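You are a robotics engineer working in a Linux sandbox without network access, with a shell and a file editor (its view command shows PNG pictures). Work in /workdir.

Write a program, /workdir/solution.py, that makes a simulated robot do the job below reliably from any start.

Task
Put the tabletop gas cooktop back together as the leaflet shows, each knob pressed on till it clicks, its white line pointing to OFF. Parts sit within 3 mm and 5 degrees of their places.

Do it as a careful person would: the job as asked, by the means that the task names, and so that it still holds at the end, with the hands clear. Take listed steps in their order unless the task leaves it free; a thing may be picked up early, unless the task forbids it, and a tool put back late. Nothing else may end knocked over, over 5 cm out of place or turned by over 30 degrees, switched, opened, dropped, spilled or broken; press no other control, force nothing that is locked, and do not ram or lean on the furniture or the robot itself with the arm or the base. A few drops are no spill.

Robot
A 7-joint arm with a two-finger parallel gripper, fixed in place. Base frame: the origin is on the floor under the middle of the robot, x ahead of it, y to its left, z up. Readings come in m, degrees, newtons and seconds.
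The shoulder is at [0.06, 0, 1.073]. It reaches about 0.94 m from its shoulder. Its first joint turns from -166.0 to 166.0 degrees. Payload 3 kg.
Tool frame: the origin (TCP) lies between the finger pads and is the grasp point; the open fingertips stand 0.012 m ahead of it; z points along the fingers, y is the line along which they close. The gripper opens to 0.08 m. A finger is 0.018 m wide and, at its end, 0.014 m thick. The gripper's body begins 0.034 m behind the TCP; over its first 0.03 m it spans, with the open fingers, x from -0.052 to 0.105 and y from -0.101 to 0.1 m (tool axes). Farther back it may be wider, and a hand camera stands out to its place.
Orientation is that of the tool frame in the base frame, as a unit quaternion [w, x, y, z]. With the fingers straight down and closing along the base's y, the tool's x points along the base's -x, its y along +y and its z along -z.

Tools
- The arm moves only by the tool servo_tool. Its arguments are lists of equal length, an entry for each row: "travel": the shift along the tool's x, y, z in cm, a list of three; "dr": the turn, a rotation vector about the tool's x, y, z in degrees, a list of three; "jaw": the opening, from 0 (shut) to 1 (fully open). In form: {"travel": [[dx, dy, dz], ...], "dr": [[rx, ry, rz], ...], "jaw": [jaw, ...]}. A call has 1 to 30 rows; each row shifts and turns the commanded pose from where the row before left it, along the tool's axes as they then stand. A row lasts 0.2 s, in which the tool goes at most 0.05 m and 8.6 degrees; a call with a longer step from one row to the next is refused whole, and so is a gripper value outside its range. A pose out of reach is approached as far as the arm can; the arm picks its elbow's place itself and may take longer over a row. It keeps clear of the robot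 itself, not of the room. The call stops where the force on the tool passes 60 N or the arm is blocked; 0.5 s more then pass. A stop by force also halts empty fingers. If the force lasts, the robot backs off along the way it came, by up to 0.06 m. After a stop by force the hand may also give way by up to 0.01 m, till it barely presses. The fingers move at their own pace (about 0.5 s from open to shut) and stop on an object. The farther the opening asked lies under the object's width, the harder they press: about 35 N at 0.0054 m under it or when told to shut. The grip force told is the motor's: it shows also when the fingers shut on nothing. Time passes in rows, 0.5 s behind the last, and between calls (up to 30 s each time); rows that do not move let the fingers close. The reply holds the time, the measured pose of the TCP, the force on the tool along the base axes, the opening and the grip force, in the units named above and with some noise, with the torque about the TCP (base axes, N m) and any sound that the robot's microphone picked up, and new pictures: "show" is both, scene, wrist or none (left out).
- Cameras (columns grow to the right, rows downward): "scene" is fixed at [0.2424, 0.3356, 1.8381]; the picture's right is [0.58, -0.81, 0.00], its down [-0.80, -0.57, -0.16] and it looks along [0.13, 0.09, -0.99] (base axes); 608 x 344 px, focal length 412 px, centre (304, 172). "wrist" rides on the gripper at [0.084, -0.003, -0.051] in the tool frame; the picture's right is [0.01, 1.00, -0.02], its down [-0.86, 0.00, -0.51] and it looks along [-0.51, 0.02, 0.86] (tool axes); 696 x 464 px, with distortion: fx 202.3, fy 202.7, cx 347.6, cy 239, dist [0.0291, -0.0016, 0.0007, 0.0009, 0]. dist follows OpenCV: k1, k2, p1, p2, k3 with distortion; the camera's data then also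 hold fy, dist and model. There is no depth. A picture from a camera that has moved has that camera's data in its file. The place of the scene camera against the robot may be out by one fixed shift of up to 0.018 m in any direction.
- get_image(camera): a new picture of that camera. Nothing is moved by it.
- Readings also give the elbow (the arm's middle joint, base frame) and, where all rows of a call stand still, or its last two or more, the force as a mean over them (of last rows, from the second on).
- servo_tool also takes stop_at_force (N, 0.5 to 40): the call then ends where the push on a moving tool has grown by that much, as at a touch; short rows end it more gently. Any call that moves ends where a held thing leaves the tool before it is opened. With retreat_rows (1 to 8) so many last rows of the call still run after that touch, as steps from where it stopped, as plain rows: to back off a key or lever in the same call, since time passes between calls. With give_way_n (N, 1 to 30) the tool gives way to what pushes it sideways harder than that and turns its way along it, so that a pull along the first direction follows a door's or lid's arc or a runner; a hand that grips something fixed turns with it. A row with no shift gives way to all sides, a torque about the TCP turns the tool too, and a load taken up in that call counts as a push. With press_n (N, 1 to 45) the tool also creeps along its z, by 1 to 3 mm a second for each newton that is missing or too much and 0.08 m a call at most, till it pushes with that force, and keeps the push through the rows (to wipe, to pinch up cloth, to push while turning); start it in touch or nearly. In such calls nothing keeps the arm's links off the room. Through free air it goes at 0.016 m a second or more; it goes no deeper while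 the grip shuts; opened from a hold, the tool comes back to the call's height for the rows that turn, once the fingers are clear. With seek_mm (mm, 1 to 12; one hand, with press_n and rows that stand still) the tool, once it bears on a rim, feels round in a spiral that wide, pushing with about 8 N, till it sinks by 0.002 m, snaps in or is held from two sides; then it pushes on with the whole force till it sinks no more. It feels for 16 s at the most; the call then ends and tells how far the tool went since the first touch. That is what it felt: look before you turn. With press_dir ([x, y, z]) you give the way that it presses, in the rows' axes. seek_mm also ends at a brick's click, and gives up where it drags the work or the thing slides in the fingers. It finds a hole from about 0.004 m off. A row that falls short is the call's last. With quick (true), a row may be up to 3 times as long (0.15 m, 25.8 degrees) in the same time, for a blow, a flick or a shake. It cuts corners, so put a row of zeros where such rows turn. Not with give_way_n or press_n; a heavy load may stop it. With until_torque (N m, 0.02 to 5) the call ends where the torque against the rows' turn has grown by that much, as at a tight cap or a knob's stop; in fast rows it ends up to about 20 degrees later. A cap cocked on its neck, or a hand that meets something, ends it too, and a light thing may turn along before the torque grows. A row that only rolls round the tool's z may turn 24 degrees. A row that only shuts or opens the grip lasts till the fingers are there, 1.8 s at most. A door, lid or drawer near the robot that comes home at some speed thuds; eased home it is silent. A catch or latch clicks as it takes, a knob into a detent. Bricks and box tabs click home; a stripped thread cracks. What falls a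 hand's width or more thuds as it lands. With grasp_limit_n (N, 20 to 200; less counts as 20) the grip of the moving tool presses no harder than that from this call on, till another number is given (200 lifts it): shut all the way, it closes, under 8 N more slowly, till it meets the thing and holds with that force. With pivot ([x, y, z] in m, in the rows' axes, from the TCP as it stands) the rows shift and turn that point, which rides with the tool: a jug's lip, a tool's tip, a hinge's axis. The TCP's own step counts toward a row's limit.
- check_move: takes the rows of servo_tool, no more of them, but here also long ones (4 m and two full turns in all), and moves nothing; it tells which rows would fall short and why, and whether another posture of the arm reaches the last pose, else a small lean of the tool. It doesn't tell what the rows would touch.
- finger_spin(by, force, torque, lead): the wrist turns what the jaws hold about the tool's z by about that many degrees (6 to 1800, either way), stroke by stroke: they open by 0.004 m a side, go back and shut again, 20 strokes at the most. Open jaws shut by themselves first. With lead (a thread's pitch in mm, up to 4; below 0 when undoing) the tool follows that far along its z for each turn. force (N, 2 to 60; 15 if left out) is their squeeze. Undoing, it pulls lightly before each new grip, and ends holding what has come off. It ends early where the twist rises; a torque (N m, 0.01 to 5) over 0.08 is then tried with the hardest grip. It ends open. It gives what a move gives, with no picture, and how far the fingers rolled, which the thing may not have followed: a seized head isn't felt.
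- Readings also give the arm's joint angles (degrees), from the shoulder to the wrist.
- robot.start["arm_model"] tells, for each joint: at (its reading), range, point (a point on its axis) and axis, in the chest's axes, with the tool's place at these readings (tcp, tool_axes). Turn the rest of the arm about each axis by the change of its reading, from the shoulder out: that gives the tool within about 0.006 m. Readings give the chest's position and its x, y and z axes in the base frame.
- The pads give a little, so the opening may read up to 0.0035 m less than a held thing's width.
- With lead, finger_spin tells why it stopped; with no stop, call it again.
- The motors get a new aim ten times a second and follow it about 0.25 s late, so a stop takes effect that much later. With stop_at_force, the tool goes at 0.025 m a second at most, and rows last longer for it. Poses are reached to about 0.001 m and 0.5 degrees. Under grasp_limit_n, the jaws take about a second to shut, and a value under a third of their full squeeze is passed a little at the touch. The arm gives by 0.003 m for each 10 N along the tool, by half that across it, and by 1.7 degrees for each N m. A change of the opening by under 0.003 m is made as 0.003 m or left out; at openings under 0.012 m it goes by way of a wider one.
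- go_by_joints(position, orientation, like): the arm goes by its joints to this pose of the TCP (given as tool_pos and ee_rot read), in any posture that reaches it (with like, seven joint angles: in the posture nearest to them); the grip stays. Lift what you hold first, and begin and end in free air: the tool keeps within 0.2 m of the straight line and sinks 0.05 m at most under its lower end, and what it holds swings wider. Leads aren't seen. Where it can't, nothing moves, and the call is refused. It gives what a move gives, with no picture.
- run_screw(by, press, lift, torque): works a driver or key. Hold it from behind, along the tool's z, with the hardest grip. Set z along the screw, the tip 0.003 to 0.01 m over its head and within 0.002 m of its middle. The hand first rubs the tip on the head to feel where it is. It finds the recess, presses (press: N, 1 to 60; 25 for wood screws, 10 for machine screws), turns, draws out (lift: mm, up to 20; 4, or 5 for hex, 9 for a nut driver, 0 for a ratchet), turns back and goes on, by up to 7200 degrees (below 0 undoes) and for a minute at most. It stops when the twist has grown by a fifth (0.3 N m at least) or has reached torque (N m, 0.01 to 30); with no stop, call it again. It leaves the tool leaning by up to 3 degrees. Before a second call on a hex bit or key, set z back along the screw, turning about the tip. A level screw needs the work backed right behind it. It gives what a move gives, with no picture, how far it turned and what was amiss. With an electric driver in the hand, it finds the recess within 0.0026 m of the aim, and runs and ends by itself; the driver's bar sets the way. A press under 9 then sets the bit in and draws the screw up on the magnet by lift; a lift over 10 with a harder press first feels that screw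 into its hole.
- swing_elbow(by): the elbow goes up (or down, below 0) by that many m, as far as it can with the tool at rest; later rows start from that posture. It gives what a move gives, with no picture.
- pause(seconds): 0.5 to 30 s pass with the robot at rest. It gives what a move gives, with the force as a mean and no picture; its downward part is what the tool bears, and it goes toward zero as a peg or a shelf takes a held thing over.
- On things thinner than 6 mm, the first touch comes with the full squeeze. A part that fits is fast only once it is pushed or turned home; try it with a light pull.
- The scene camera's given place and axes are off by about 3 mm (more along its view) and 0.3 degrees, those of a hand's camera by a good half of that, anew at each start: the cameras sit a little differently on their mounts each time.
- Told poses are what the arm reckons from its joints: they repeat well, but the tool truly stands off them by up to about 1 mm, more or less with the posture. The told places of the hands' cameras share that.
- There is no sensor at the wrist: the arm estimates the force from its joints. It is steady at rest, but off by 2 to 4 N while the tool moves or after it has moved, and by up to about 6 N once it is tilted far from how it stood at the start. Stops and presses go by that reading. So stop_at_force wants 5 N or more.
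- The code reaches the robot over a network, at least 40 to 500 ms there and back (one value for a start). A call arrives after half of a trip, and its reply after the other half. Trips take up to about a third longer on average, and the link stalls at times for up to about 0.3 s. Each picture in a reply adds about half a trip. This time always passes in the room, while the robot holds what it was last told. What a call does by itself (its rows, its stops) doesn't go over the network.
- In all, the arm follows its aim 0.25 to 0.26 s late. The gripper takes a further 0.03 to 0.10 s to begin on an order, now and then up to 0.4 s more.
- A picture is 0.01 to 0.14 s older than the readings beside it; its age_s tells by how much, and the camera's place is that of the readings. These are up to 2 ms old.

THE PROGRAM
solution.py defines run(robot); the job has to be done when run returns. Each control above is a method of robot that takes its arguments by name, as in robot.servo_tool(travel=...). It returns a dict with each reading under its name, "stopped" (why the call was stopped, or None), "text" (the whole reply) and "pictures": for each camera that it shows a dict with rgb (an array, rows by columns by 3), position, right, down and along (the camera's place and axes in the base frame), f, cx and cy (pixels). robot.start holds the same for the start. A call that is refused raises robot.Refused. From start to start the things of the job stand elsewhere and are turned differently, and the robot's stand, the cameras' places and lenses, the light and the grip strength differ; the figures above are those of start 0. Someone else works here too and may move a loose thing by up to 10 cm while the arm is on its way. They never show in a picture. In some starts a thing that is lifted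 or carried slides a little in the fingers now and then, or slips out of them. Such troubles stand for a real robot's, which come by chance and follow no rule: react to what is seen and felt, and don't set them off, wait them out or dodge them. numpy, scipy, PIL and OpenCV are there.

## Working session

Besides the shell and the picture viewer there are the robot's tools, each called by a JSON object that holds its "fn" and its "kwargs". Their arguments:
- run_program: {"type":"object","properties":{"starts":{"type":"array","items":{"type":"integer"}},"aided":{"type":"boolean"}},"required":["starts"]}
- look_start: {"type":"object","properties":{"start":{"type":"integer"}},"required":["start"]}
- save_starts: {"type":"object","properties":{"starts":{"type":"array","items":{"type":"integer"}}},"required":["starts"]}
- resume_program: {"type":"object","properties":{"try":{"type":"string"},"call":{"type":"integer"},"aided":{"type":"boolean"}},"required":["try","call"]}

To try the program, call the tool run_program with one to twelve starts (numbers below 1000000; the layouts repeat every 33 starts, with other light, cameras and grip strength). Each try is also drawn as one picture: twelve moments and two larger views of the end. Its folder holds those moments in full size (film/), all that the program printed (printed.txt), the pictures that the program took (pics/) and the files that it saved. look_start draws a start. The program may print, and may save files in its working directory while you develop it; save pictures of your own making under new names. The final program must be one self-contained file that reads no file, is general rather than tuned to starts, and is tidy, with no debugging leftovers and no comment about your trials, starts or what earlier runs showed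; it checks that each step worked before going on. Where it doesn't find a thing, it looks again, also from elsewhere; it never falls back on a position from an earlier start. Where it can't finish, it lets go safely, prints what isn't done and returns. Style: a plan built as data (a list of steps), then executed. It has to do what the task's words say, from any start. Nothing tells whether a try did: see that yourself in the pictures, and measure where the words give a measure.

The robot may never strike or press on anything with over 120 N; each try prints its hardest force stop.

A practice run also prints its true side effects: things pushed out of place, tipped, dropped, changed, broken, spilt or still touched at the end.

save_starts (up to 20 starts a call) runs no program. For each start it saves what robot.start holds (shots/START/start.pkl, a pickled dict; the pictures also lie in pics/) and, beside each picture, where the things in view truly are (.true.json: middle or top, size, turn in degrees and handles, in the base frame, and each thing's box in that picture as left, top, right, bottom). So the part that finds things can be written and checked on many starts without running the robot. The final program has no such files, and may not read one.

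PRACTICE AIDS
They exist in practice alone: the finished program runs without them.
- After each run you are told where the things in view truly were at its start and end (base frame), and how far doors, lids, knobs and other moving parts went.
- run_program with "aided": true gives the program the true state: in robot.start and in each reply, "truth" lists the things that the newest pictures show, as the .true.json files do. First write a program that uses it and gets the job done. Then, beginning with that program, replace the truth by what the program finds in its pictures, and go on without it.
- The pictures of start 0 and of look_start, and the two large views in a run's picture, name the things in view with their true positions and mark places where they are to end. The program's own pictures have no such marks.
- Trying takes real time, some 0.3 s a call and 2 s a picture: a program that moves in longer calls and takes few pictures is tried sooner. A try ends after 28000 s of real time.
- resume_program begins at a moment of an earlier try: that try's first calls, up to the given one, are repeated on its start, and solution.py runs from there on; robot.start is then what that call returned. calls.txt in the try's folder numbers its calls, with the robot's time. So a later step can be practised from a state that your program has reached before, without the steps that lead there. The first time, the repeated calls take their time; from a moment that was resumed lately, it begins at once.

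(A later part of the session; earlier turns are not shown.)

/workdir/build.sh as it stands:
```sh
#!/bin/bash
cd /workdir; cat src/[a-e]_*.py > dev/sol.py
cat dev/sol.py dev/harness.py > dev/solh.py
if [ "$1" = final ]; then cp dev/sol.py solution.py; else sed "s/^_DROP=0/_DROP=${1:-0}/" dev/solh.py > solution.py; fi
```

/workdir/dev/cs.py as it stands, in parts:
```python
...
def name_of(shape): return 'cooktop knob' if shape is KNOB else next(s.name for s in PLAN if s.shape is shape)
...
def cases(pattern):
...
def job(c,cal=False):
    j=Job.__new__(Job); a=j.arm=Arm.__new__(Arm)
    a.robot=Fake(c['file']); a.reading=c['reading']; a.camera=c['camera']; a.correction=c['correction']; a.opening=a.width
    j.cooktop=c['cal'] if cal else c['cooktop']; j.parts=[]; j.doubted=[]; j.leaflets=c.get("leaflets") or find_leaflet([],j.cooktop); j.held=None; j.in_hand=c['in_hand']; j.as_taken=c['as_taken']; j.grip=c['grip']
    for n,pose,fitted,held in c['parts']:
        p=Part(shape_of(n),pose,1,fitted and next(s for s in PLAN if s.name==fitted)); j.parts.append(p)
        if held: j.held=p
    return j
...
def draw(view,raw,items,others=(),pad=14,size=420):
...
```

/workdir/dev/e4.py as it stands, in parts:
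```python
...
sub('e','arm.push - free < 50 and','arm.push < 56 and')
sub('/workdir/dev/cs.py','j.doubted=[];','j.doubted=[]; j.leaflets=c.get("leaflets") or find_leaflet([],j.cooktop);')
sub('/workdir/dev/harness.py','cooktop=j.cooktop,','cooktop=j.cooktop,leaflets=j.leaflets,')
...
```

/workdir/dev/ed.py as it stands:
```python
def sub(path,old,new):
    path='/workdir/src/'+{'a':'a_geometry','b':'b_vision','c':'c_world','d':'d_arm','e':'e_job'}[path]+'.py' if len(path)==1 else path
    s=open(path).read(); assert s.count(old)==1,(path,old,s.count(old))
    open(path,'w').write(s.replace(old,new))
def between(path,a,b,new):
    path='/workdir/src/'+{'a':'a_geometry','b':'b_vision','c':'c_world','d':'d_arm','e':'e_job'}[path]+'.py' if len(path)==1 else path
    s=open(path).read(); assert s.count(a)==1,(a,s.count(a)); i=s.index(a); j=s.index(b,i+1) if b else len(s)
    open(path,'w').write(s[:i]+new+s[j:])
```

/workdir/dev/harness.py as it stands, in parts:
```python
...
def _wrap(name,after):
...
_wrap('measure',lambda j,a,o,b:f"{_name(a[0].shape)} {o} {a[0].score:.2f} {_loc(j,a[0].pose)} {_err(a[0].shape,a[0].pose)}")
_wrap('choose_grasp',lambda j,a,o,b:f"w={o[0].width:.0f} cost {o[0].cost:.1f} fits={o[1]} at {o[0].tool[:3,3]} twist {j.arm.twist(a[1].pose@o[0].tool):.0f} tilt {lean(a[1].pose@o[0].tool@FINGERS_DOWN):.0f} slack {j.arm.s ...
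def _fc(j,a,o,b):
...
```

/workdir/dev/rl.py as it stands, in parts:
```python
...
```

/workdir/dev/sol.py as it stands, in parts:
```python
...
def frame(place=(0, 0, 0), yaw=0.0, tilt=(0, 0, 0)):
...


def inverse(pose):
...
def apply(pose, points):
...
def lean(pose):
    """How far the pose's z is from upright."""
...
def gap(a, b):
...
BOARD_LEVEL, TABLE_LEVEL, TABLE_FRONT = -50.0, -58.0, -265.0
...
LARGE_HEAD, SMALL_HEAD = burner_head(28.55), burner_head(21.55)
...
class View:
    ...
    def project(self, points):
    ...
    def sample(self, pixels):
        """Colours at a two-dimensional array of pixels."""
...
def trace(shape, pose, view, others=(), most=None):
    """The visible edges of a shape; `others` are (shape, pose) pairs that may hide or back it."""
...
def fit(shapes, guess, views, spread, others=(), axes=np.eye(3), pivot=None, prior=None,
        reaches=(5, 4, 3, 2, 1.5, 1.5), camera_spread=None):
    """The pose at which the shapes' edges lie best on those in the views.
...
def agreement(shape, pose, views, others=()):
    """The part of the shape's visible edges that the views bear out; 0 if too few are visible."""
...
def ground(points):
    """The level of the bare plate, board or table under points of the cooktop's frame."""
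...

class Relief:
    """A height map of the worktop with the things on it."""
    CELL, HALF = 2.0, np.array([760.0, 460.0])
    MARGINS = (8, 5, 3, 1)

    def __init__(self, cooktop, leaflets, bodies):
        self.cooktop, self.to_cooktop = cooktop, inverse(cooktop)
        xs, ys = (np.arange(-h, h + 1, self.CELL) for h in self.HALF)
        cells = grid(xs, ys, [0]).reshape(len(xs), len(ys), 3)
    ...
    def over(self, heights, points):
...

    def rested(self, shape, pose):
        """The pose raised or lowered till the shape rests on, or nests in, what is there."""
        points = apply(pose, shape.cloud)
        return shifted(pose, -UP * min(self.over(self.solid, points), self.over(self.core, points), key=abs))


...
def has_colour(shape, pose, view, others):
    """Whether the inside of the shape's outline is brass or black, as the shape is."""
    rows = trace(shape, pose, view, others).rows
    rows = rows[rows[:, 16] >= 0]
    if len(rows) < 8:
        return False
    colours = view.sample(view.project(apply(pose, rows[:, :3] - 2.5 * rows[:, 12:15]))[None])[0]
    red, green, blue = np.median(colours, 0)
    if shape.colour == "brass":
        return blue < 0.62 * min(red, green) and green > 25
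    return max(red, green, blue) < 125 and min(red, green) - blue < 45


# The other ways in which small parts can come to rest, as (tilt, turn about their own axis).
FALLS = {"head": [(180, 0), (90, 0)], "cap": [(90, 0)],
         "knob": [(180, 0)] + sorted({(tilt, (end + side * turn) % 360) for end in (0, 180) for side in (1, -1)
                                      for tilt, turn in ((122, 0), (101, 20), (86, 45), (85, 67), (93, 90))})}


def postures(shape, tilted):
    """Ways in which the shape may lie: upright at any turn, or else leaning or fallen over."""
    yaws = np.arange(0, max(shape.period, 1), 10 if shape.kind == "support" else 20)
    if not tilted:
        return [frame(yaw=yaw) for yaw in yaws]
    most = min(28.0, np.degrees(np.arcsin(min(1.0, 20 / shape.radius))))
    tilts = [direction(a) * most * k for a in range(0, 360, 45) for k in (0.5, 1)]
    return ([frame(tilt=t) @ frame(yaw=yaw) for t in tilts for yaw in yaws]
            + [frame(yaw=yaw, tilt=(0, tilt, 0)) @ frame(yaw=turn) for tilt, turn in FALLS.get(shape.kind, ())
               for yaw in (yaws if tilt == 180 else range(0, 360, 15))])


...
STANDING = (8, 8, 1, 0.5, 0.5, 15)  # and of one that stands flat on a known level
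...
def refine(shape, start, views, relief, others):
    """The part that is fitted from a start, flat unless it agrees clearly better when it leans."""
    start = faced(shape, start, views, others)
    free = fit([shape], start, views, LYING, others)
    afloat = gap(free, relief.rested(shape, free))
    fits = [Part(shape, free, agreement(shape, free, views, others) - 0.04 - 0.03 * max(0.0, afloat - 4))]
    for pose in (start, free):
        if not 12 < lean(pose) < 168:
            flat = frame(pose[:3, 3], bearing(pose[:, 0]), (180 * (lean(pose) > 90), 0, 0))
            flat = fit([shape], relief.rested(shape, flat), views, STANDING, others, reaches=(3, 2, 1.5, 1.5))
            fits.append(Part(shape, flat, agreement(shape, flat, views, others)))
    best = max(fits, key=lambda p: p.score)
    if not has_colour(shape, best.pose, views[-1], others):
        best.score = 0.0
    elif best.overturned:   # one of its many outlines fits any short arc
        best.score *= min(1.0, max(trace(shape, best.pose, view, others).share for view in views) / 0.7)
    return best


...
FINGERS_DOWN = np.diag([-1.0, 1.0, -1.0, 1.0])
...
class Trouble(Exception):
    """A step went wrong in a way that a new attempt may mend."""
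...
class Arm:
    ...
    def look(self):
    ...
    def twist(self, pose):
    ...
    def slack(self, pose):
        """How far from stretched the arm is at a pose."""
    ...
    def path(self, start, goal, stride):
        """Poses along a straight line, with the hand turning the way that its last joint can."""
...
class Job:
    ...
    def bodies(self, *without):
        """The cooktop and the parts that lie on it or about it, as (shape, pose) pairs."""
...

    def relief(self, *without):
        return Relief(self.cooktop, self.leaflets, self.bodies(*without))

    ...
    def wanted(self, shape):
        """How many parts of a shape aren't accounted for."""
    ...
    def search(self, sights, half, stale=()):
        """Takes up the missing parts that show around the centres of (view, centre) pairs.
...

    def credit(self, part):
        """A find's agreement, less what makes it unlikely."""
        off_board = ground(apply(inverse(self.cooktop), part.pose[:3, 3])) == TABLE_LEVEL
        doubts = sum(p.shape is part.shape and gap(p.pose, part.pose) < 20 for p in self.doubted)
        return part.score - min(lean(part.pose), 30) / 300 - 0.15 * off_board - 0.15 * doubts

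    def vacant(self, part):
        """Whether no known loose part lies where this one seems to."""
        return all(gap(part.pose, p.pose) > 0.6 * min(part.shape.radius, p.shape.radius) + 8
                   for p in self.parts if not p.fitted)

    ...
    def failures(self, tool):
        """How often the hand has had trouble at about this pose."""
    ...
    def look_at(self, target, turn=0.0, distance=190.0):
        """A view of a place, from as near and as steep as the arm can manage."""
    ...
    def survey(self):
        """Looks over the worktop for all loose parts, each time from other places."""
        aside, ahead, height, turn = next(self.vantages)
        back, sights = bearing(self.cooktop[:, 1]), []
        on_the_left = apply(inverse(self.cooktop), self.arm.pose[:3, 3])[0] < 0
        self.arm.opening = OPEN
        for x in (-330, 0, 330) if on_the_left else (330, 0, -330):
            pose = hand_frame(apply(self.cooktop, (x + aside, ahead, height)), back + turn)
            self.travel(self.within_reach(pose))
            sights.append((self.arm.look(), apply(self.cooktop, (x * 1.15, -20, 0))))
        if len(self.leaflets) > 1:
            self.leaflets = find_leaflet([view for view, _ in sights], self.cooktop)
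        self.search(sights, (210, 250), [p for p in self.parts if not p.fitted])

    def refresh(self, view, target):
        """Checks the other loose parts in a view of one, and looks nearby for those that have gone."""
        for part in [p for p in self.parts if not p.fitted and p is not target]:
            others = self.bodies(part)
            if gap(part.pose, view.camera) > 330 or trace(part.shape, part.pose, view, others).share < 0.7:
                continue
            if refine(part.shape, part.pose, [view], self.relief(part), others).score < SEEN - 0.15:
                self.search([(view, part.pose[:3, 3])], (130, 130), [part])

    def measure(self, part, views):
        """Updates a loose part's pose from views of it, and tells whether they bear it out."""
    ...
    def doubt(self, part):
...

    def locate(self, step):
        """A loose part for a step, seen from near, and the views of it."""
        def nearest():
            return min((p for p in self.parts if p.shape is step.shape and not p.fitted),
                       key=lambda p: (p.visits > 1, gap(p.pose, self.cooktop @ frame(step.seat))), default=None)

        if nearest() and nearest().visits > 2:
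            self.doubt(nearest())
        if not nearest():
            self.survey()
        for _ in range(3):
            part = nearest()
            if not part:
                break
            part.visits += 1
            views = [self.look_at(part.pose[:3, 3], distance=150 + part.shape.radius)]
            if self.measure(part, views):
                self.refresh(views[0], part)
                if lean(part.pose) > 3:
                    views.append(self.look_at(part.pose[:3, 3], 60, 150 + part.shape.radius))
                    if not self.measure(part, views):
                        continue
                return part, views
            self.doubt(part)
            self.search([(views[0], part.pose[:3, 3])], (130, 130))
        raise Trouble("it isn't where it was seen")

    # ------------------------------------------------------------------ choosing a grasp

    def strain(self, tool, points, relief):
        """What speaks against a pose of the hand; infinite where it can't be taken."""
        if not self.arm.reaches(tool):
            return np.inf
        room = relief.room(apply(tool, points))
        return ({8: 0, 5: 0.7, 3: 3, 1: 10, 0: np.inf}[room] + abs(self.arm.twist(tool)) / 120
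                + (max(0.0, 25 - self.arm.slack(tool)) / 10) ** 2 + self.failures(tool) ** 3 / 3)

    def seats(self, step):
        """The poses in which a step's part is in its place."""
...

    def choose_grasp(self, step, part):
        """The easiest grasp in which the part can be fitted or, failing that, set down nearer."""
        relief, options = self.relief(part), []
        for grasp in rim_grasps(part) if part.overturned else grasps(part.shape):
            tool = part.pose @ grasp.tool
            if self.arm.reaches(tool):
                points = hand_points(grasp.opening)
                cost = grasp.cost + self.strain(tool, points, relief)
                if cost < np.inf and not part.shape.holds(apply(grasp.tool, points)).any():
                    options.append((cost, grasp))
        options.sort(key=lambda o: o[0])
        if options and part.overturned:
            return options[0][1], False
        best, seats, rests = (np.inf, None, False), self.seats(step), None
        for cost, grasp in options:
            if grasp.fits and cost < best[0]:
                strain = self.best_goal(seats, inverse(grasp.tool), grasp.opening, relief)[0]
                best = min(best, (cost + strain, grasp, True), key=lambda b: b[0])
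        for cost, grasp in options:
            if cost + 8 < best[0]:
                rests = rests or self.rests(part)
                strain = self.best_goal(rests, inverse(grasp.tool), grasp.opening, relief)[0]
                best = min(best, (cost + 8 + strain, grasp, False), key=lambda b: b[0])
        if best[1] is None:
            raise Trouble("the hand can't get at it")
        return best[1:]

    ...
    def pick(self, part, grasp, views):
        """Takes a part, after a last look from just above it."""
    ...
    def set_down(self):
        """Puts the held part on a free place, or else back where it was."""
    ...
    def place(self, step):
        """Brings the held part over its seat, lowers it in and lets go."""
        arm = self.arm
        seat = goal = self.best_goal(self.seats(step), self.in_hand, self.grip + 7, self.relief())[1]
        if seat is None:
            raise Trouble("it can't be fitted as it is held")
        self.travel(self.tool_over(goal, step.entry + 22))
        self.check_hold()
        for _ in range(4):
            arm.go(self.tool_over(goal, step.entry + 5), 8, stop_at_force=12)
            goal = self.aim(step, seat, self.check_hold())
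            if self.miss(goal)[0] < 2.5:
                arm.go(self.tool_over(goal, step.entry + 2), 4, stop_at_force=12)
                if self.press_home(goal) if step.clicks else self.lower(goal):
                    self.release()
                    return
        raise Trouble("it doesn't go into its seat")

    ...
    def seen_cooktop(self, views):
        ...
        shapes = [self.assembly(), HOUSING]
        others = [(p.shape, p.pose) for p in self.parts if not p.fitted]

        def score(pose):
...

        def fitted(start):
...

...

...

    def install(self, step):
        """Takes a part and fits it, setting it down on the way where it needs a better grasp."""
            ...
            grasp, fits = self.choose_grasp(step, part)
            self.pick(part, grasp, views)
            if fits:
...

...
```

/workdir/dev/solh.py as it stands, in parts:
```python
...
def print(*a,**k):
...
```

```bash
cd /workdir && grep -nE '^>>|!!|survey|measure|head' runs/031_start72/trace.txt | cut -c1-190 | sed -n 1,75p; python - <<'E'
import sys; sys.path.insert(0,'dev')
from cs import *
for c in cases('031_start72'):
    if 90<c['call']<135: print(c['call'],c['stack'],c['file'].split('/')[-1])
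E
```

```text
4:  [21 t=35 cpu=10.9] survey leaflet at [  2.8 207.2 -58. ] yaw -11 lean 0.0
11:      large burner head 0.84 at [-174.8 -183.1  -50.2] yaw 35 lean 0.1 ERR [ 0.  -0.5  0.7] tilt 0.1/0
12:      small burner head 0.86 at [ -39.9 -158.5  -52.1] yaw 35 lean 6.3 ERR [-1.   1.  -1.3] tilt 6.3/0
15:  [23 t=48 cpu=0.1] measure large drip bowl True 0.85 at [-314.7 -133.6  -50.1] yaw 35 lean 0.2 ERR [0.9 0.4 0.7] tilt 0.2/0
17:  [26 t=52 cpu=0.1] measure large drip bowl True 0.88 at [-315.1 -133.5  -50.3] yaw 35 lean 0.5 ERR [0.7 0.6 0.6] tilt 0.5/0
19:      [34] !!DROP large drip bowl 3/10 [('[-271.  -80.  -17.]', 24)]
20:>> [34] large drip bowl: the arm was stopped: injected drop
21:  [38 t=67 cpu=0.3] measure large drip bowl False 0.88 at [-209.6  -51.8    0.3] yaw 25 lean 0.3 ERR [ 66.  -12.1  26.2] tilt 0.3/24
22:  [40 t=68 cpu=0.0] measure large drip bowl True 0.84 at [-266.8  -79.2  -24.9] yaw 37 lean 23.6 ERR [0.4 0.4 0.2] tilt 23.6/24
23:  [42 t=75 cpu=0.1] measure large drip bowl True 0.83 at [-266.7  -79.3  -24.8] yaw 37 lean 23.7 ERR [0.5 0.3 0.3] tilt 23.7/24
25:  [45 t=79 cpu=0.6] measure large drip bowl True 0.77 at [-266.9  -79.3  -24.6] yaw 37 lean 23.3 ERR [0.4 0.4 0.5] tilt 23.4/24
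34:  [65 t=111 cpu=0.1] measure small drip bowl True 0.92 at [ 400.9 -150.6  -49.7] yaw 35 lean 0.1 ERR [ 0.9 -0.7  1.2] tilt 0.1/0
36:  [68 t=114 cpu=0.1] measure small drip bowl True 0.88 at [ 400.9 -150.3  -50. ] yaw 35 lean 0.4 ERR [ 1.  -0.4  0.9] tilt 0.4/0
45:  [87 t=138 cpu=0.1] measure large burner head True 0.80 at [-174.7 -183.   -49.9] yaw 35 lean 0.1 ERR [ 0.1 -0.5  1. ] tilt 0.1/0
47:  [90 t=142 cpu=0.1] measure large burner head True 0.82 at [-175.  -183.1  -49.5] yaw 35 lean 0.2 ERR [-0.1 -0.4  1.3] tilt 0.2/0
49:      [98] !!DROP large burner head 0/8 [('[ -90. -162.  -41.]', 180)]
50:>> [98] large burner head: the arm was stopped: injected drop
51:  [102 t=157 cpu=0.3] measure large burner head False 0.82 at [-157.1 -129.8    0.1] yaw 34 lean 0.5 ERR [-35.9  65.   50.9] tilt 0.5/180
52:  [104 t=159 cpu=0.4] measure large burner head False 0.84 at [ -90.5 -162.2  -28.2] yaw -146 lean 179.7 ERR [-0.   0.1  2.7] tilt 179.7/180
53:>> [104] large burner head: it isn't where it was seen
54:  [110 t=168 cpu=28.0] survey leaflet at [  2.8 207.2 -58. ] yaw -11 lean 0.0
59:      small burner head 0.77 at [ -37.  -159.4  -50.2] yaw 29 lean 0.1 ERR [ 0.5 -0.3  0.7] tilt 0.1/0
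62:      large burner head 0.74 at [211.7 195.6 -32. ] yaw -21 lean 85.0 ERR [458.8 111.3   9.7] tilt 85.0/180
63:  [112 t=198 cpu=0.3] measure large burner head False 0.74 at [211.7 195.6 -32. ] yaw -21 lean 85.0 ERR [458.8 111.3   9.7] tilt 85.0/180
64:  [114 t=201 cpu=0.3] measure large burner head False 0.53 at [248.1 250.7 -29.1] yaw 0 lean 90.4 ERR [507.5 150.8  11.7] tilt 90.4/180
65:>> [114] large burner head: it isn't where it was seen
66:  [121 t=211 cpu=25.0] survey leaflet at [  2.8 207.2 -58. ] yaw -11 lean 0.0
71:      small burner head 0.81 at [ -36.7 -157.4  -52.6] yaw 35 lean 5.9 ERR [ 1.   0.6 -1.8] tilt 5.9/0
74:      large burner head 0.81 at [ -90.3 -161.8  -28.7] yaw 30 lean 179.8 ERR [0.5 0.4 2.1] tilt 179.8/180
75:  [123 t=239 cpu=0.4] measure large burner head False 0.81 at [ -90.3 -161.8  -28.7] yaw 30 lean 179.8 ERR [0.5 0.4 2.1] tilt 179.8/180
76:>> [123] large burner head: it isn't where it was seen
77:  [130 t=251 cpu=27.6] survey leaflet at [  2.8 207.2 -58. ] yaw -11 lean 0.0
83:      small burner head 0.75 at [ -36.7 -157.4  -52.6] yaw 35 lean 5.9 ERR [ 1.   0.6 -1.8] tilt 5.9/0
85:      large burner head 0.47 at [-77.2  59.3  44.4] yaw 35 lean 164.1 ERR [136.5 171.6  75.6] tilt 164.1/180
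86:  [132 t=281 cpu=0.4] measure large burner head False 0.47 at [-77.2  59.3  44.4] yaw 35 lean 164.1 ERR [136.5 171.6  75.6] tilt 164.1/180
87:  [134 t=287 cpu=0.4] measure large burner head False 0.59 at [  0.4 102.7  12. ] yaw 26 lean 42.6 ERR [231.4 169.5  60.2] tilt 42.6/180
88:  [136 t=294 cpu=0.4] measure large burner head False 0.58 at [-124.1  188.4  -45.4] yaw 27 lean 40.7 ERR [178.7 310.9   3. ] tilt 40.7/180
89:>> [136] large burner head: it isn't where it was seen
90:  [139 t=300 cpu=0.4] measure large burner head False 0.59 at [-234.1  260.5  -42.6] yaw 38 lean 24.4 ERR [127.5 432.1   7.3] tilt 24.4/180
91:>> [139] large burner head: it isn't where it was seen
92:  [145 t=309 cpu=16.2] survey leaflet at [  2.8 207.2 -58. ] yaw -11 lean 0.0
98:      small burner head 0.85 at [ -39.  -158.4  -51.7] yaw 35 lean 5.9 ERR [-0.2  0.7 -0.9] tilt 5.9/0
100:      large burner head 0.59 at [-180.   219.2  -24.6] yaw 27 lean 138.4 ERR [141.2 359.1   8.7] tilt 138.4/180
101:  [147 t=328 cpu=0.3] measure large burner head False 0.59 at [-180.   219.2  -24.6] yaw 27 lean 138.4 ERR [141.2 359.1   8.7] tilt 138.4/180
102:>> [147] large burner head: it isn't where it was seen
103:  [153 t=336 cpu=33.7] survey leaflet at [  2.8 207.2 -58. ] yaw -11 lean 0.0
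109:      small burner head 0.75 at [ -39.  -158.4  -51.7] yaw 35 lean 5.9 ERR [-0.2  0.7 -0.9] tilt 5.9/0
111:      large burner head 0.55 at [-184.8  122.2    5.3] yaw 29 lean 35.6 ERR [ 90.4 291.1  54.2] tilt 35.6/180
112:  [156 t=372 cpu=0.4] measure large burner head False 0.55 at [-184.8  122.2    5.3] yaw 29 lean 35.6 ERR [ 90.4 291.1  54.2] tilt 35.6/180
113:  [158 t=376 cpu=0.4] measure large burner head False 0.61 at [-149.2   81.2   25.8] yaw 29 lean 34.7 ERR [ 95.9 237.   74.9] tilt 34.7/180
114:  [160 t=384 cpu=0.3] measure large burner head False 0.57 at [-63.7 168.9 -41.5] yaw 28 lean 37.6 ERR [216.6 260.    7.3] tilt 37.6/180
115:>> [160] large burner head: it isn't where it was seen
116:  [163 t=390 cpu=0.3] measure large burner head True 0.74 at [-71.7 167.5 -42.7] yaw 29 lean 34.3 ERR [208.9 263.1   6.4] tilt 34.3/180
117:  [165 t=392 cpu=0.5] measure large burner head False 0.74 at [-71.7 167.5 -42.7] yaw 29 lean 34.3 ERR [208.9 263.1   6.4] tilt 34.3/180
118:  [167 t=394 cpu=0.1] measure large burner head True 0.81 at [-64.9 167.7 -44. ] yaw 29 lean 34.4 ERR [214.6 259.4   5.1] tilt 34.4/180
119:  [169 t=396 cpu=0.5] measure large burner head False 0.81 at [-64.9 167.7 -44. ] yaw 29 lean 34.4 ERR [214.6 259.4   5.1] tilt 34.4/180
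120:  [172 t=399 cpu=0.1] measure large burner head True 0.93 at [-66.5 166.8 -44.6] yaw 30 lean 33.2 ERR [212.6 259.4   4.6] tilt 33.2/180
121:  [175 t=401 cpu=0.5] measure large burner head False 0.93 at [-66.5 166.8 -44.6] yaw 30 lean 33.2 ERR [212.6 259.4   4.6] tilt 33.2/180
122:>> [175] large burner head: it isn't where it was seen
123:  [183 t=413 cpu=25.2] survey leaflet at [  2.8 207.2 -58. ] yaw -11 lean 0.0
128:      small burner head 0.83 at [ -36.4 -157.8  -51. ] yaw 35 lean 5.9 ERR [ 1.   0.1 -0.2] tilt 5.9/0
131:      large burner head 0.82 at [ -89.8 -161.8  -29.1] yaw -145 lean 179.8 ERR [0.8 0.1 1.8] tilt 179.8/180
132:  [186 t=443 cpu=0.4] measure large burner head True 0.81 at [ -90.1 -162.2  -29.7] yaw -145 lean 179.7 ERR [ 0.4 -0.2  1.1] tilt 179.7/180
133:  [188 t=446 cpu=0.6] measure large burner head True 0.77 at [ -90.3 -162.   -29.9] yaw -145 lean 179.8 ERR [0.3 0.2 0.9] tilt 179.8/180
134:>> [188] large burner head: the hand can't get at it
135:  [191 t=451 cpu=0.4] measure large burner head True 0.78 at [ -90.1 -161.9  -29.8] yaw -145 lean 179.7 ERR [0.5 0.1 1.1] tilt 179.7/180
136:  [193 t=454 cpu=0.6] measure large burner head True 0.79 at [ -90.1 -162.   -29.6] yaw -145 lean 179.8 ERR [0.5 0.  1.2] tilt 179.8/180
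137:>> [193] large burner head: the hand can't get at it
138:  [196 t=459 cpu=0.4] measure large burner head True 0.78 at [ -90.2 -162.2  -29.9] yaw -145 lean 179.6 ERR [ 0.3 -0.1  0.9] tilt 179.6/180
139:  [198 t=462 cpu=0.6] measure large burner head True 0.75 at [ -90.2 -162.   -30.1] yaw -145 lean 179.9 ERR [0.4 0.1 0.8] tilt 179.9/180
140:>> [198] large burner head: the hand can't get at it
141:>> [199] not done: large burner head
142:>> [199] not done: small burner head
143:>> [199] not done: large burner cap
144:>> [199] not done: small burner cap
95 ['check_hold', 'pick', 'install', 'ensure', 'attempt'] 115_wrist.png
102 ['look_at', 'locate', 'install', 'ensure', 'attempt'] 123_wrist.png
104 ['look_at', 'locate', 'install', 'ensure', 'attempt'] 125_wrist.png
106 ['survey', 'locate', 'install', 'ensure', 'attempt'] 127_wrist.png
108 ['survey', 'locate', 'install', 'ensure', 'attempt'] 130_wrist.png
110 ['survey', 'locate', 'install', 'ensure', 'attempt'] 132_wrist.png
112 ['look_at', 'locate', 'install', 'ensure', 'attempt'] 135_wrist.png
114 ['look_at', 'locate', 'install', 'ensure', 'attempt'] 137_wrist.png
116 ['survey', 'locate', 'install', 'ensure', 'attempt'] 139_wrist.png
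119 ['survey', 'locate', 'install', 'ensure', 'attempt'] 143_wrist.png
121 ['survey', 'locate', 'install', 'ensure', 'attempt'] 145_wrist.png
123 ['look_at', 'locate', 'install', 'ensure', 'attempt'] 148_wrist.png
126 ['survey', 'locate', 'install', 'ensure', 'attempt'] 151_wrist.png
128 ['survey', 'locate', 'install', 'ensure', 'attempt'] 153_wrist.png
130 ['survey', 'locate', 'install', 'ensure', 'attempt'] 155_wrist.png
132 ['look_at', 'locate', 'install', 'ensure', 'attempt'] 158_wrist.png
134 ['look_at', 'locate', 'install', 'ensure', 'attempt'] 160_wrist.png
```

```bash
cd /workdir && cat > dev/t14.py <<'E'
from t12 import *
C=cases('031_start72')
ims=[]
for n in (104,123,186,188):
    c=next(c for c in C if c['call']==n); j=job(c); v=j.arm.look()
    part=next(p for p in j.parts if p.shape is LARGE_HEAD)
    rel,oth=j.relief(part),j.bodies(part)
    b=refine(part.shape,part.pose,[v],rel,oth)
    print(n,b.score,agreement(b.shape,b.pose,[v],oth),trace(b.shape,b.pose,v,oth).share,has_colour(b.shape,b.pose,v,oth),lean(b.pose))
    ims.append(draw(v,pic(c['file'])['rgb'],[(b.shape,b.pose,(255,0,0))],oth,pad=40))
cv2.imwrite('/tmp/a.png',np.hstack(ims)[:,:,::-1])
E
cd dev && python t14.py
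```

```text
104 0.0 0.8105247248058581 1.0 False 179.62845849126
123 0.0 0.8004457180810535 1.0 False 179.56483268347165
186 0.7877246863338909 0.7877246863338909 1.0 True 179.68269614687466
188 0.8030162863944591 0.8030162863944591 0.9411764705882353 True 179.8789352212846
```

View /tmp/a.png

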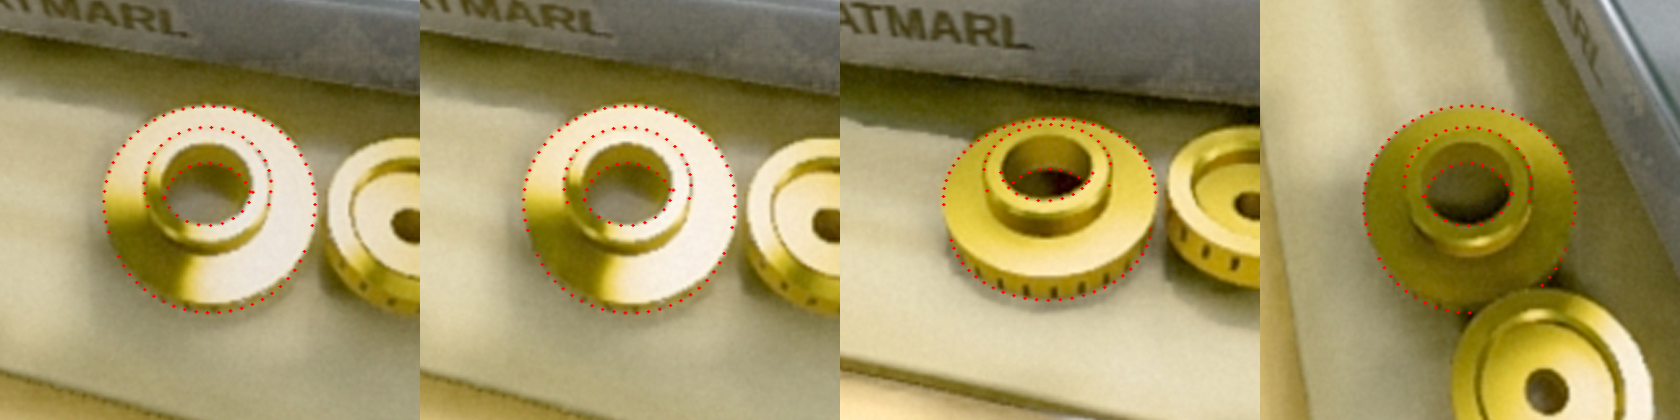

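```bash
cd /workdir && cat > dev/t15.py <<'E'
from t12 import *
from multiprocessing import Pool
C=[c for c in cases('01[5-9]_* 02[0-2]_* 031_*') if any(s in c['stack'][:2] for s in('locate','survey')) or c['stack'][0]=='pick']
def one(c):
    out=[]
    try: j=job(c); v=j.arm.look()
    except Exception as e: return out
    for p in j.parts:
        if p.shape.colour=='brass' and not p.fitted and p is not j.held and gap(p.pose,v.camera)<400:
            oth=j.bodies(p); t=trace(p.shape,p.pose,v,oth)
            if t.share<0.6: continue
            pose=fit([p.shape],p.pose,[v],STANDING,oth); a=agreement(p.shape,pose,[v],oth)
            if a<0.65: continue
            rows=t.rows; col=v.sample(v.project(apply(pose,rows[:,:3]-2.5*rows[:,12:15]))[None])[0]
            m=np.median(col,0); r=col[:,2]/np.maximum(col[:,:2].min(1),1)
            out.append((m[2]/min(m[:2]),np.percentile(r,15),np.percentile(r,25),*m,c['run'],c['call'],c['stack'][0],lean(pose)))
    return out
if __name__=='__main__':
    print(len(C))
    with Pool(8) as P: R=sum(P.map(one,C,8),[])
    R.sort(key=lambda r:-r[0]); print(len(R))
    for r in R[:14]: print(np.array(r[:6]),r[6:9],round(r[9]))
    print(np.percentile([r[0] for r in R],[0,50,90,99]),np.percentile([r[1] for r in R],[0,50,90,99,100]),np.percentile([r[4] for r in R],[0,1,50]))
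E
cd dev && nproc && time OMP_NUM_THREADS=1 python t15.py
```

```text
2
1031
214
[  0.84   0.72   0.79 222.74 209.06 175.28] ('031_start72', 128, 'survey') 6
[  0.77   0.07   0.16 241.19 219.46 169.1 ] ('031_start72', 123, 'look_at') 180
[  0.76   0.07   0.18 224.24 204.24 156.07] ('031_start72', 104, 'look_at') 179
[  0.75   0.34   0.53 222.19 210.68 158.17] ('031_start76', 94, 'look_at') 0
[  0.59   0.31   0.45 223.49 188.53 110.57] ('031_start67', 127, 'look_at') 174
[  0.55   0.21   0.29 197.43 178.38  98.87] ('031_start76', 47, 'look_at') 0
[  0.55   0.18   0.26 213.29 188.84 103.98] ('031_start72', 180, 'survey') 6
[  0.54   0.32   0.38 229.76 200.74 109.4 ] ('031_start72', 143, 'survey') 6
[  0.54   0.22   0.3  208.76 186.96 101.2 ] ('031_start76', 69, 'look_at') 0
[ 0.51  0.48  0.49 94.18 76.4  39.28] ('031_start72', 163, 'look_at') 34
[  0.51   0.16   0.22 220.02 194.11  98.2 ] ('031_start72', 119, 'survey') 0
[ 0.49  0.48  0.5  96.14 77.41 38.1 ] ('031_start72', 167, 'look_at') 34
[  0.49   0.19   0.23 235.53 187.64  91.27] ('021_start18', 67, 'look_at') 0
[  0.48   0.22   0.29 191.76 173.62  84.1 ] ('031_start76', 77, 'look_at') 0
[0.01 0.17 0.38 0.76] [0.   0.07 0.2  0.46 0.72] [ 52.48  72.91 111.95]
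real	0m12.632s
user	0m20.735s
sys	0m3.507s
```

```bash
cd /workdir && cat > dev/t16.py <<'E'
from t12 import *
from multiprocessing import Pool
C=[c for c in cases('01[5-9]_* 02[0-2]_* 031_*') if any(s in c['stack'][:2] for s in('locate','survey')) or c['stack'][0]=='pick']
def one(c):
    out=[]
    try: j=job(c); v=j.arm.look()
    except Exception as e: return out
    for p in j.parts:
        if p.shape.colour!='brass' and not p.fitted and p is not j.held and gap(p.pose,v.camera)<400:
            oth=j.bodies(p); t=trace(p.shape,p.pose,v,oth)
            if t.share<0.6: continue
            pose=fit([p.shape],p.pose,[v],STANDING,oth); a=agreement(p.shape,pose,[v],oth)
            if a<0.4: continue
            rows=t.rows; rows=rows[rows[:,16]>=0]; col=v.sample(v.project(apply(pose,rows[:,:3]-2.5*rows[:,12:15]))[None])[0]
            m=np.median(col,0); q=np.percentile(col,25,0)
            out.append((m.max(),q.max(),min(m[:2])-m[2],a,name_of(p.shape),c['run'],c['call'],c['stack'][0],lean(pose)))
    return out
if __name__=='__main__':
    print(len(C))
    with Pool(2) as P: R=sum(P.map(one,C,8),[])
    R.sort(key=lambda r:-r[0]); print(len(R))
    for r in R[:16]: print(np.array(r[:4]),r[4:8],round(r[8]))
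    for k in range(3): print(np.percentile([r[k] for r in R],[0,50,90,99,100]))
    pickle.dump(R,open('/tmp/R.pkl','wb'))
E
cd dev && time OMP_NUM_THREADS=1 python t16.py
```

```text
1031
1256
[109.2   80.87  26.78   0.95] ('cooktop knob', '021_start20', 48, 'look_at') 0
[103.63  65.53   1.88   0.61] ('cooktop knob', '020_start16', 34, 'look_at') 0
[99.75 72.99 18.74  0.92] ('cooktop knob', '021_start20', 146, 'look_at') 0
[95.53 83.2  19.2   0.96] ('cooktop knob', '019_start33', 206, 'survey') 0
[92.81 25.26 35.33  0.41] ('large burner cap', '031_start67', 162, 'look_at') 0
[92.26 64.58  7.95  0.91] ('cooktop knob', '021_start15', 23, 'look_at') 0
[90.04 80.65 13.37  0.88] ('cooktop knob', '020_start17', 243, 'pick') 0
[87.48 65.35  6.83  0.95] ('cooktop knob', '020_start15', 25, 'look_at') 0
[87.06 66.57 36.79  0.97] ('cooktop knob', '020_start17', 24, 'look_at') 0
[86.25 77.36 20.48  0.73] ('cooktop knob', '021_start15', 92, 'look_at') 4
[85.55 60.21 18.47  0.99] ('cooktop knob', '020_start13', 24, 'look_at') 0
[84.93 75.84 18.24  0.92] ('cooktop knob', '020_start17', 160, 'look_at') 0
[84.51 74.16 14.17  0.98] ('cooktop knob', '019_start33', 210, 'survey') 0
[83.3  68.97 20.92  0.95] ('small pan support', '020_start15', 101, 'survey') 7
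[83.04 54.85 26.14  0.96] ('cooktop knob', '020_start16', 100, 'survey') 0
[81.31 68.71 20.55  0.95] ('cooktop knob', '019_start33', 250, 'survey') 0
[  4.8   37.7   61.66  83.85 109.2 ]
[ 2.09 26.54 47.6  67.44 83.2 ]
[-10.36  10.    21.14  29.44  38.94]
real	0m22.666s
user	0m40.468s
sys	0m3.602s
```

```bash
cd /workdir && grep -nE '^>>|!!|burner head' runs/031_start76/trace.txt | cut -c1-170 | sed -n 1,32p; cat > dev/t14.py <<'E'
from t12 import *
ims=[]
for r,n,s in (('031_start76',94,SMALL_HEAD),('031_start76',94,LARGE_HEAD),('031_start72',128,SMALL_HEAD),('031_start72',172,LARGE_HEAD)):
    c=next(c for c in cases(r) if c['call']==n); j=job(c); v=j.arm.look()
    part=next(p for p in j.parts if p.shape is s)
    ims.append(draw(v,pic(c['file'])['rgb'],[(s,part.pose,(255,0,0))],j.bodies(part),pad=40))
cv2.imwrite('/tmp/a.png',np.hstack(ims)[:,:,::-1])
E
cd dev && python t14.py
```

```text
12:      large burner head 0.75 at [  56.4 -189.5  -50. ] yaw 58 lean 0.0 ERR [-0.4  0.   0.4] tilt 0.0/0
14:      small burner head 0.76 at [ 131.9 -160.2  -42.5] yaw 56 lean 28.5 ERR [ 1.2 -1.8  6.8] tilt 28.5/0
37:  [69 t=117 cpu=0.4] measure large burner head True 0.84 at [  56.2 -189.2  -49.6] yaw 58 lean 0.0 ERR [-0.3  0.4  0.9] tilt 0.0/0
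39:      [70] !!MOVED large burner head [0.527, 0.33, 0.764] 0 -> [0.557, 0.328, 0.764] 0
40:  [72 t=121 cpu=0.6] measure large burner head False 0.84 at [  56.2 -189.2  -49.6] yaw 58 lean 0.0 ERR [-30.3   2.4   0.9] tilt 0.0/0
41:>> [72] large burner head: it has been moved
42:  [75 t=125 cpu=0.4] measure large burner head False 0.84 at [  56.2 -189.2  -49.6] yaw 58 lean 0.0 ERR [-30.3   2.4   0.9] tilt 0.0/0
43:  [77 t=127 cpu=0.4] measure large burner head True 0.80 at [  75.1 -165.1  -49.7] yaw 57 lean 0.0 ERR [ 0.2 -0.4  0.7] tilt 0.0/0
45:  [80 t=132 cpu=0.1] measure large burner head True 0.83 at [  75.  -165.2  -49.5] yaw 57 lean 0.1 ERR [ 0.1 -0.4  1. ] tilt 0.1/0
47:      [88] !!DROP large burner head 5/9 [('[-22. -61.  10.]', 0)]
48:>> [88] large burner head: the arm was stopped: injected drop
49:  [92 t=159 cpu=0.4] measure large burner head False 0.83 at [-65.  -12.8  18.1] yaw 83 lean 0.3 ERR [17.  61.9 18.6] tilt 0.3/0
50:  [94 t=162 cpu=0.4] measure large burner head True 0.79 at [-22.5 -60.7   0.2] yaw 57 lean 0.1 ERR [-0.2  0.2  0.6] tilt 0.1/0
52:  [97 t=166 cpu=0.1] measure large burner head True 0.84 at [-22.6 -60.9   0.5] yaw 57 lean 0.1 ERR [-0.4  0.3  1. ] tilt 0.1/0
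60:  [116 t=189 cpu=0.0] sits large burner head True 0.80 off [0.3 0.9 0. ] ERR [0.  0.  0.4] tilt 0.0/0
61:  [119 t=193 cpu=0.1] measure small burner head True 0.81 at [ 133.9 -161.3  -49.6] yaw 57 lean 0.1 ERR [-0.6  0.3  0.8] tilt 0.1/0
63:  [122 t=196 cpu=0.1] measure small burner head True 0.87 at [ 134.  -161.2  -49.7] yaw 57 lean 0.1 ERR [-0.6  0.3  0.7] tilt 0.1/0
71:  [140 t=218 cpu=0.0] sits small burner head True 0.86 off [0.1 0.3 0. ] ERR [-0.   0.2  0.5] tilt 0.0/0
76:  [153 t=236 cpu=0.0] check_hold w=56.2 score 0.96 d=[ 0.4 -0.   2.4] r=[ 0.1 -0.3 -0. ] ERR [-0.1 -0.2  0.8] tilt 0.2/0 at [-105.1   29.9   47.8] yaw 60 lean 0.2 !!SL
120:  [250 t=379 cpu=0.0] check_hold w=31.8 score 0.99 d=[ 0.1 -0.2  0.3] r=[ 0.5  1.4 -7.5] ERR [0.5 0.3 0.5] tilt 1.4/0 dyaw -2.3 at [ 180.1 -180.6  -25.3] yaw 68 lean 
126:      [269] !!DROP cooktop knob 6/9 [('[-428. -163.  -37.]', 0), ('[  66. -147.  -37.]', 122)]
127:>> [269] left knob: the arm was stopped: injected drop
133:>> [280] left knob: something has come in the way
138:>> [289] left knob: something has come in the way
144:      [305] !!DROP cooktop knob 1/23 [('[-410. -160.  -37.]', 0), ('[  66. -147.  -37.]', 122)]
145:>> [305] left knob: the arm was stopped: injected drop
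163:>> [346] right knob: something has come in the way
```

View /tmp/a.png

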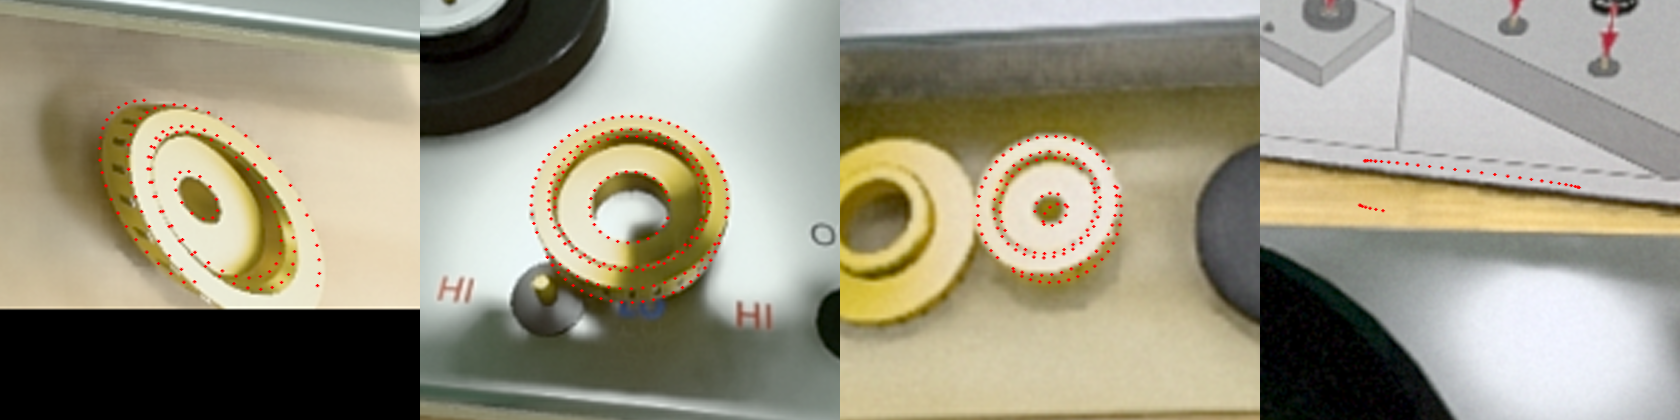

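```bash
cd /workdir && python - <<'E'
import sys; sys.path.insert(0,'dev')
from ed import *
sub('c','''    red, green, blue = np.median(colours, 0)
    if shape.colour == "brass":
        return blue < 0.62 * min(red, green) and green > 25
''','''    red, green, blue = np.percentile(colours, 35, 0)
    if shape.colour == "brass":
        return green > 25 and blue < (0.62 if green < 165 else 0.93) * min(red, green)  # glare bleaches it
''')
sub('c','''    def rested(self, shape, pose):''','''    def stuck(self, points):
        """Whether any of the points lies well inside something."""
        return self.over(self.core, points) < 0

    def rested(self, shape, pose):''')
sub('c','''class Relief:''','''def off_board(pose, cooktop):
    return bool(ground(apply(inverse(cooktop), pose[:3, 3])) == TABLE_LEVEL)


class Relief:''')
sub('c','''    elif best.overturned:   # one of its many outlines fits any short arc
''','''    elif best.overturned or off_board(best.pose, relief.cooktop):   # too unlikely to go by a short arc
''')
between('c','# The other ways in which small parts','def postures','''# The other ways in which small parts can come to rest, as (tilt, turn about their own axis).
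KNOB_FALLS = [(122, 0), (101, 20), (86, 45), (85, 67), (93, 90), (47, 0), (47, 45), (47, 90)]
FALLS = {"head": [(180, 0), (90, 0)],
         "cap": [(90, 0)],
         "knob": [(180, 0)] + sorted({(tilt, (end + side * turn) % 360) for tilt, turn in KNOB_FALLS
                                      for end in (0, 180) for side in (1, -1)})}


''')
between('e','''    def credit(self, part):''','''    def vacant(''','''    def doubts(self, part):
        """How often such a find at this place has come to nothing."""
        return sum(p.shape is part.shape and gap(p.pose, part.pose) < 20 for p in self.doubted)

    def credit(self, part):
        """A find's agreement, less what makes it unlikely."""
        against = off_board(part.pose, self.cooktop) + self.doubts(part)
        return part.score - min(lean(part.pose), 30) / 300 - 0.15 * against

''')
between('e','''    def locate(self, step):''','''    # ------------------------------------------------------------------ choosing a grasp''','''    def locate(self, shape, near):
        """The loose part of a shape that is next to a pose, seen from close by, and the views of it."""
        def nearest():
            return min((p for p in self.loose_parts() if p.shape is shape),
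                       key=lambda p: (p.visits > 1, gap(p.pose, near)), default=None)

        if nearest() and nearest().visits > 2:
            self.doubt(nearest())
        if self.wanted(shape):
            self.survey()
        missing, distance = self.wanted(shape), 150 + shape.radius
        for _ in range(3):
            part = nearest()
            if not part or self.wanted(shape) > missing:
                break
            part.visits += 1
            turn = (0, -50, 40)[self.doubts(part) % 3]
            views = [self.look_at(part.pose[:3, 3], turn, distance)]
            if self.measure(part, views):
                self.refresh(views[0], part)
                if lean(part.pose) > 3:
                    views.append(self.look_at(part.pose[:3, 3], turn + 60, distance))
                    if not self.measure(part, views):
                        continue
                return part, views
            self.doubt(part)
            self.search([(views[0], part.pose[:3, 3])], (130, 130))
        raise Trouble("it isn't where it was seen")

''')
sub('e','''    def relief(self, *without):''','''    def loose_parts(self, *without):
        return [p for p in self.parts if not p.fitted and p not in without]

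    def relief(self, *without):''')
sub('e','''(210, 250), [p for p in self.parts if not p.fitted])''','''(210, 250), self.loose_parts())''')
sub('e','''for part in [p for p in self.parts if not p.fitted and p is not target]:''','''for part in self.loose_parts(target):''')
sub('e','''others = [(p.shape, p.pose) for p in self.parts if not p.fitted]''','''others = [(p.shape, p.pose) for p in self.loose_parts()]''')
sub('e','''self.failures(tool) ** 3 / 3)''','''min(self.failures(tool), 4) ** 3 / 3)''')
sub('e','''    def choose_grasp(self, step, part):
        """The easiest grasp in which the part can be fitted or, failing that, set down nearer."""''','''    def choose_grasp(self, part, seats=(), detour=0.0):
        """The easiest grasp, if any, and whether it leads to a seat or only to a better place to lie.

        Setting the part down on the way counts as so much strain as `detour`.
        """''')
sub('e','''best, seats, rests = (np.inf, None, False), self.seats(step), None''','''best, rests = (np.inf, None, False), None''')
sub('e','''if cost + 8 < best[0]:''','''if cost + detour < best[0]:''')
sub('e','''(cost + 8 + strain, grasp, False)''','''(cost + detour + strain, grasp, False)''')
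sub('e','''        if best[1] is None:
            raise Trouble("the hand can't get at it")
        return best[1:]''','''        return best[1:]''')
between('e','''        for _ in range(4):
            part, views = self.locate(step)''','''            self.pick(part, grasp, views)''','''        for detour in (8, 8, 14, 100):
            part, views = self.locate(step.shape, self.cooktop @ frame(step.seat))
            grasp, fits = self.choose_grasp(part, self.seats(step), detour)
            if grasp is None:
                self.make_room(part)
                continue
''')
sub('e','''    def install(self, step):''','''    def make_room(self, hemmed_in):
        """Moves the nearest loose part away from one that the hand can't get at."""
        def space(other):
            return gap(other.pose, hemmed_in.pose) - other.shape.radius - hemmed_in.shape.radius

        for other in sorted((p for p in self.loose_parts(hemmed_in) if space(p) < 50), key=space):
            part, views = self.locate(other.shape, other.pose)
            grasp = self.choose_grasp(part)[0]
            if grasp:
                self.pick(part, grasp, views)
                self.set_down()
                hemmed_in.visits = 0
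                return
        raise Trouble("the hand can't get at it")

    def install(self, step):''')
sub('dev/harness.py','''_wrap('choose_grasp',lambda j,a,o,b:f"w={o[0].width:.0f} cost {o[0].cost:.1f} fits={o[1]} at {o[0].tool[:3,3]} twist {j.arm.twist(a[1].pose@o[0].tool):.0f} tilt {lean(a[1].pose@o[0].tool@FINGERS_DOWN):.0f} slack {j.arm.slack(a[1].pose@o[0].tool):.0f}")''','''_wrap('choose_grasp',lambda j,a,o,b:'!!NO GRASP' if o[0] is None else f"w={o[0].width:.0f} cost {o[0].cost:.1f} fits={o[1]} at {o[0].tool[:3,3]} twist {j.arm.twist(a[0].pose@o[0].tool):.0f} tilt {lean(a[0].pose@o[0].tool@FINGERS_DOWN):.0f} slack {j.arm.slack(a[0].pose@o[0].tool):.0f}")''')
sub('dev/cs.py','j.doubted=[];','j.doubted=[]; j.failed=[];')
E
./build.sh 0.5; grep -nE '^>>|!!' runs/031_start70/trace.txt | cut -c1-150 | sed -n 1,30p; python - <<'E'
import sys; sys.path.insert(0,'/workdir/dev')
from cs import *
C=cases('031_start70')
print([(c['call'],c['stack'][0],c['stack'][1]) for c in C if c['call']>290][:24])
E
```

```text
41:      [80] !!DROP large burner head 1/7 [('[-128. -180.  -39.]', 180)]
42:>> [80] large burner head: the arm was stopped: injected drop
68:      [142] !!DROP small burner head 1/8 [('[ 163. -140.  -39.]', 0)]
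69:>> [142] small burner head: the arm was stopped: injected drop
86:      [181] !!DROP large burner cap 2/9 [('[   7. -116.    8.]', 0)]
87:>> [181] large burner cap: the arm was stopped: injected drop
106:      [222] !!DROP small burner cap 4/9 [('[ 28. -67.   8.]', 0)]
107:>> [222] small burner cap: the arm was stopped: injected drop
126:      [261] !!DROP large pan support 3/12 [('[-290.   47.  -23.]', 0)]
127:>> [261] large pan support: the arm was stopped: injected drop
157:      [327] !!DROP cooktop knob 12/13 [('[-34. -91.  21.]', 47), ('[ 466. -121.  -40.]', 15)]
158:>> [327] left knob: the arm was stopped: injected drop
162:>> [335] left knob: it isn't where it was seen
169:>> [352] left knob: the arm was stopped: stopped in row 3: the force on the tool changed by as much as was asked; the commanded pose now lies on t
177:  [378 t=563 cpu=0.1] check_hold w=12.2 score 0.72 d=[-0.2 -0.1  2.9] r=[ 0.2 -0.1 -0. ] ERR [-1.2  0.4  1.2] tilt 0.4/0 dyaw -0.4 at [-44.5 -88.8
178:>> [379] left knob: the arm was stopped: stopped in row 2: the force on the tool changed by as much as was asked; the commanded pose now lies on t
182:  [400 t=598 cpu=0.5] seen_cooktop 4 views [-0.5 -3.2] yaw -0.26 !!FOLLOWED
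187:  [413 t=624 cpu=0.0] check_hold w=12.2 score 0.75 d=[0.1 0.  3.3] r=[-0.1  0.3  0.1] ERR [-0.5  0.5  1. ] tilt 0.6/0 dyaw -0.2 at [-45.3 -87.8  3
188:>> [414] left knob: the arm was stopped: stopped in row 2: the force on the tool changed by as much as was asked; the commanded pose now lies on t
192:  [435 t=654 cpu=0.5] seen_cooktop 4 views [ 0.3 -2.4] yaw -0.38 !!FOLLOWED
198:>> [449] left knob: the arm was stopped: stopped in row 3: the force on the tool changed by as much as was asked; the commanded pose now lies on t
202:  [470 t=704 cpu=0.4] seen_cooktop 4 views [ 0.3 -2.6] yaw -0.41 !!FOLLOWED
208:>> [484] left knob: the arm was stopped: stopped in row 2: the force on the tool changed by as much as was asked; the commanded pose now lies on t
212:  [506 t=763 cpu=0.5] seen_cooktop 4 views [ 0.7 -2.9] yaw -0.43 !!FOLLOWED
237:>> [581] left knob: no grasp lets it be fitted
262:>> [661] left knob: no grasp lets it be fitted
287:>> [738] left knob: no grasp lets it be fitted
312:>> [815] left knob: no grasp lets it be fitted
337:>> [895] left knob: no grasp lets it be fitted
338:>> [897] not done: left knob
[(292, 'pick', 'install'), (297, 'check_hold', 'pick'), (301, 'check_hold', 'place'), (303, 'check_hold', 'place'), (305, 'check_hold', 'place'), (312, 'look_at', 'confirm'), (316, 'look_at', 'locate'), (319, 'pick', 'install'), (324, 'check_hold', 'pick'), (331, 'look_at', 'locate'), (333, 'look_at', 'locate'), (335, 'look_at', 'locate'), (338, 'look_at', 'locate'), (340, 'look_at', 'locate'), (343, 'pick', 'install'), (348, 'check_hold', 'pick'), (351, 'check_hold', 'place'), (357, 'check_hold', 'set_down'), (365, 'look_at', 'install'), (367, 'look_at', 'locate'), (370, 'pick', 'install'), (375, 'check_hold', 'pick'), (378, 'check_hold', 'place'), (384, 'check_hold',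 'set_down')]
```

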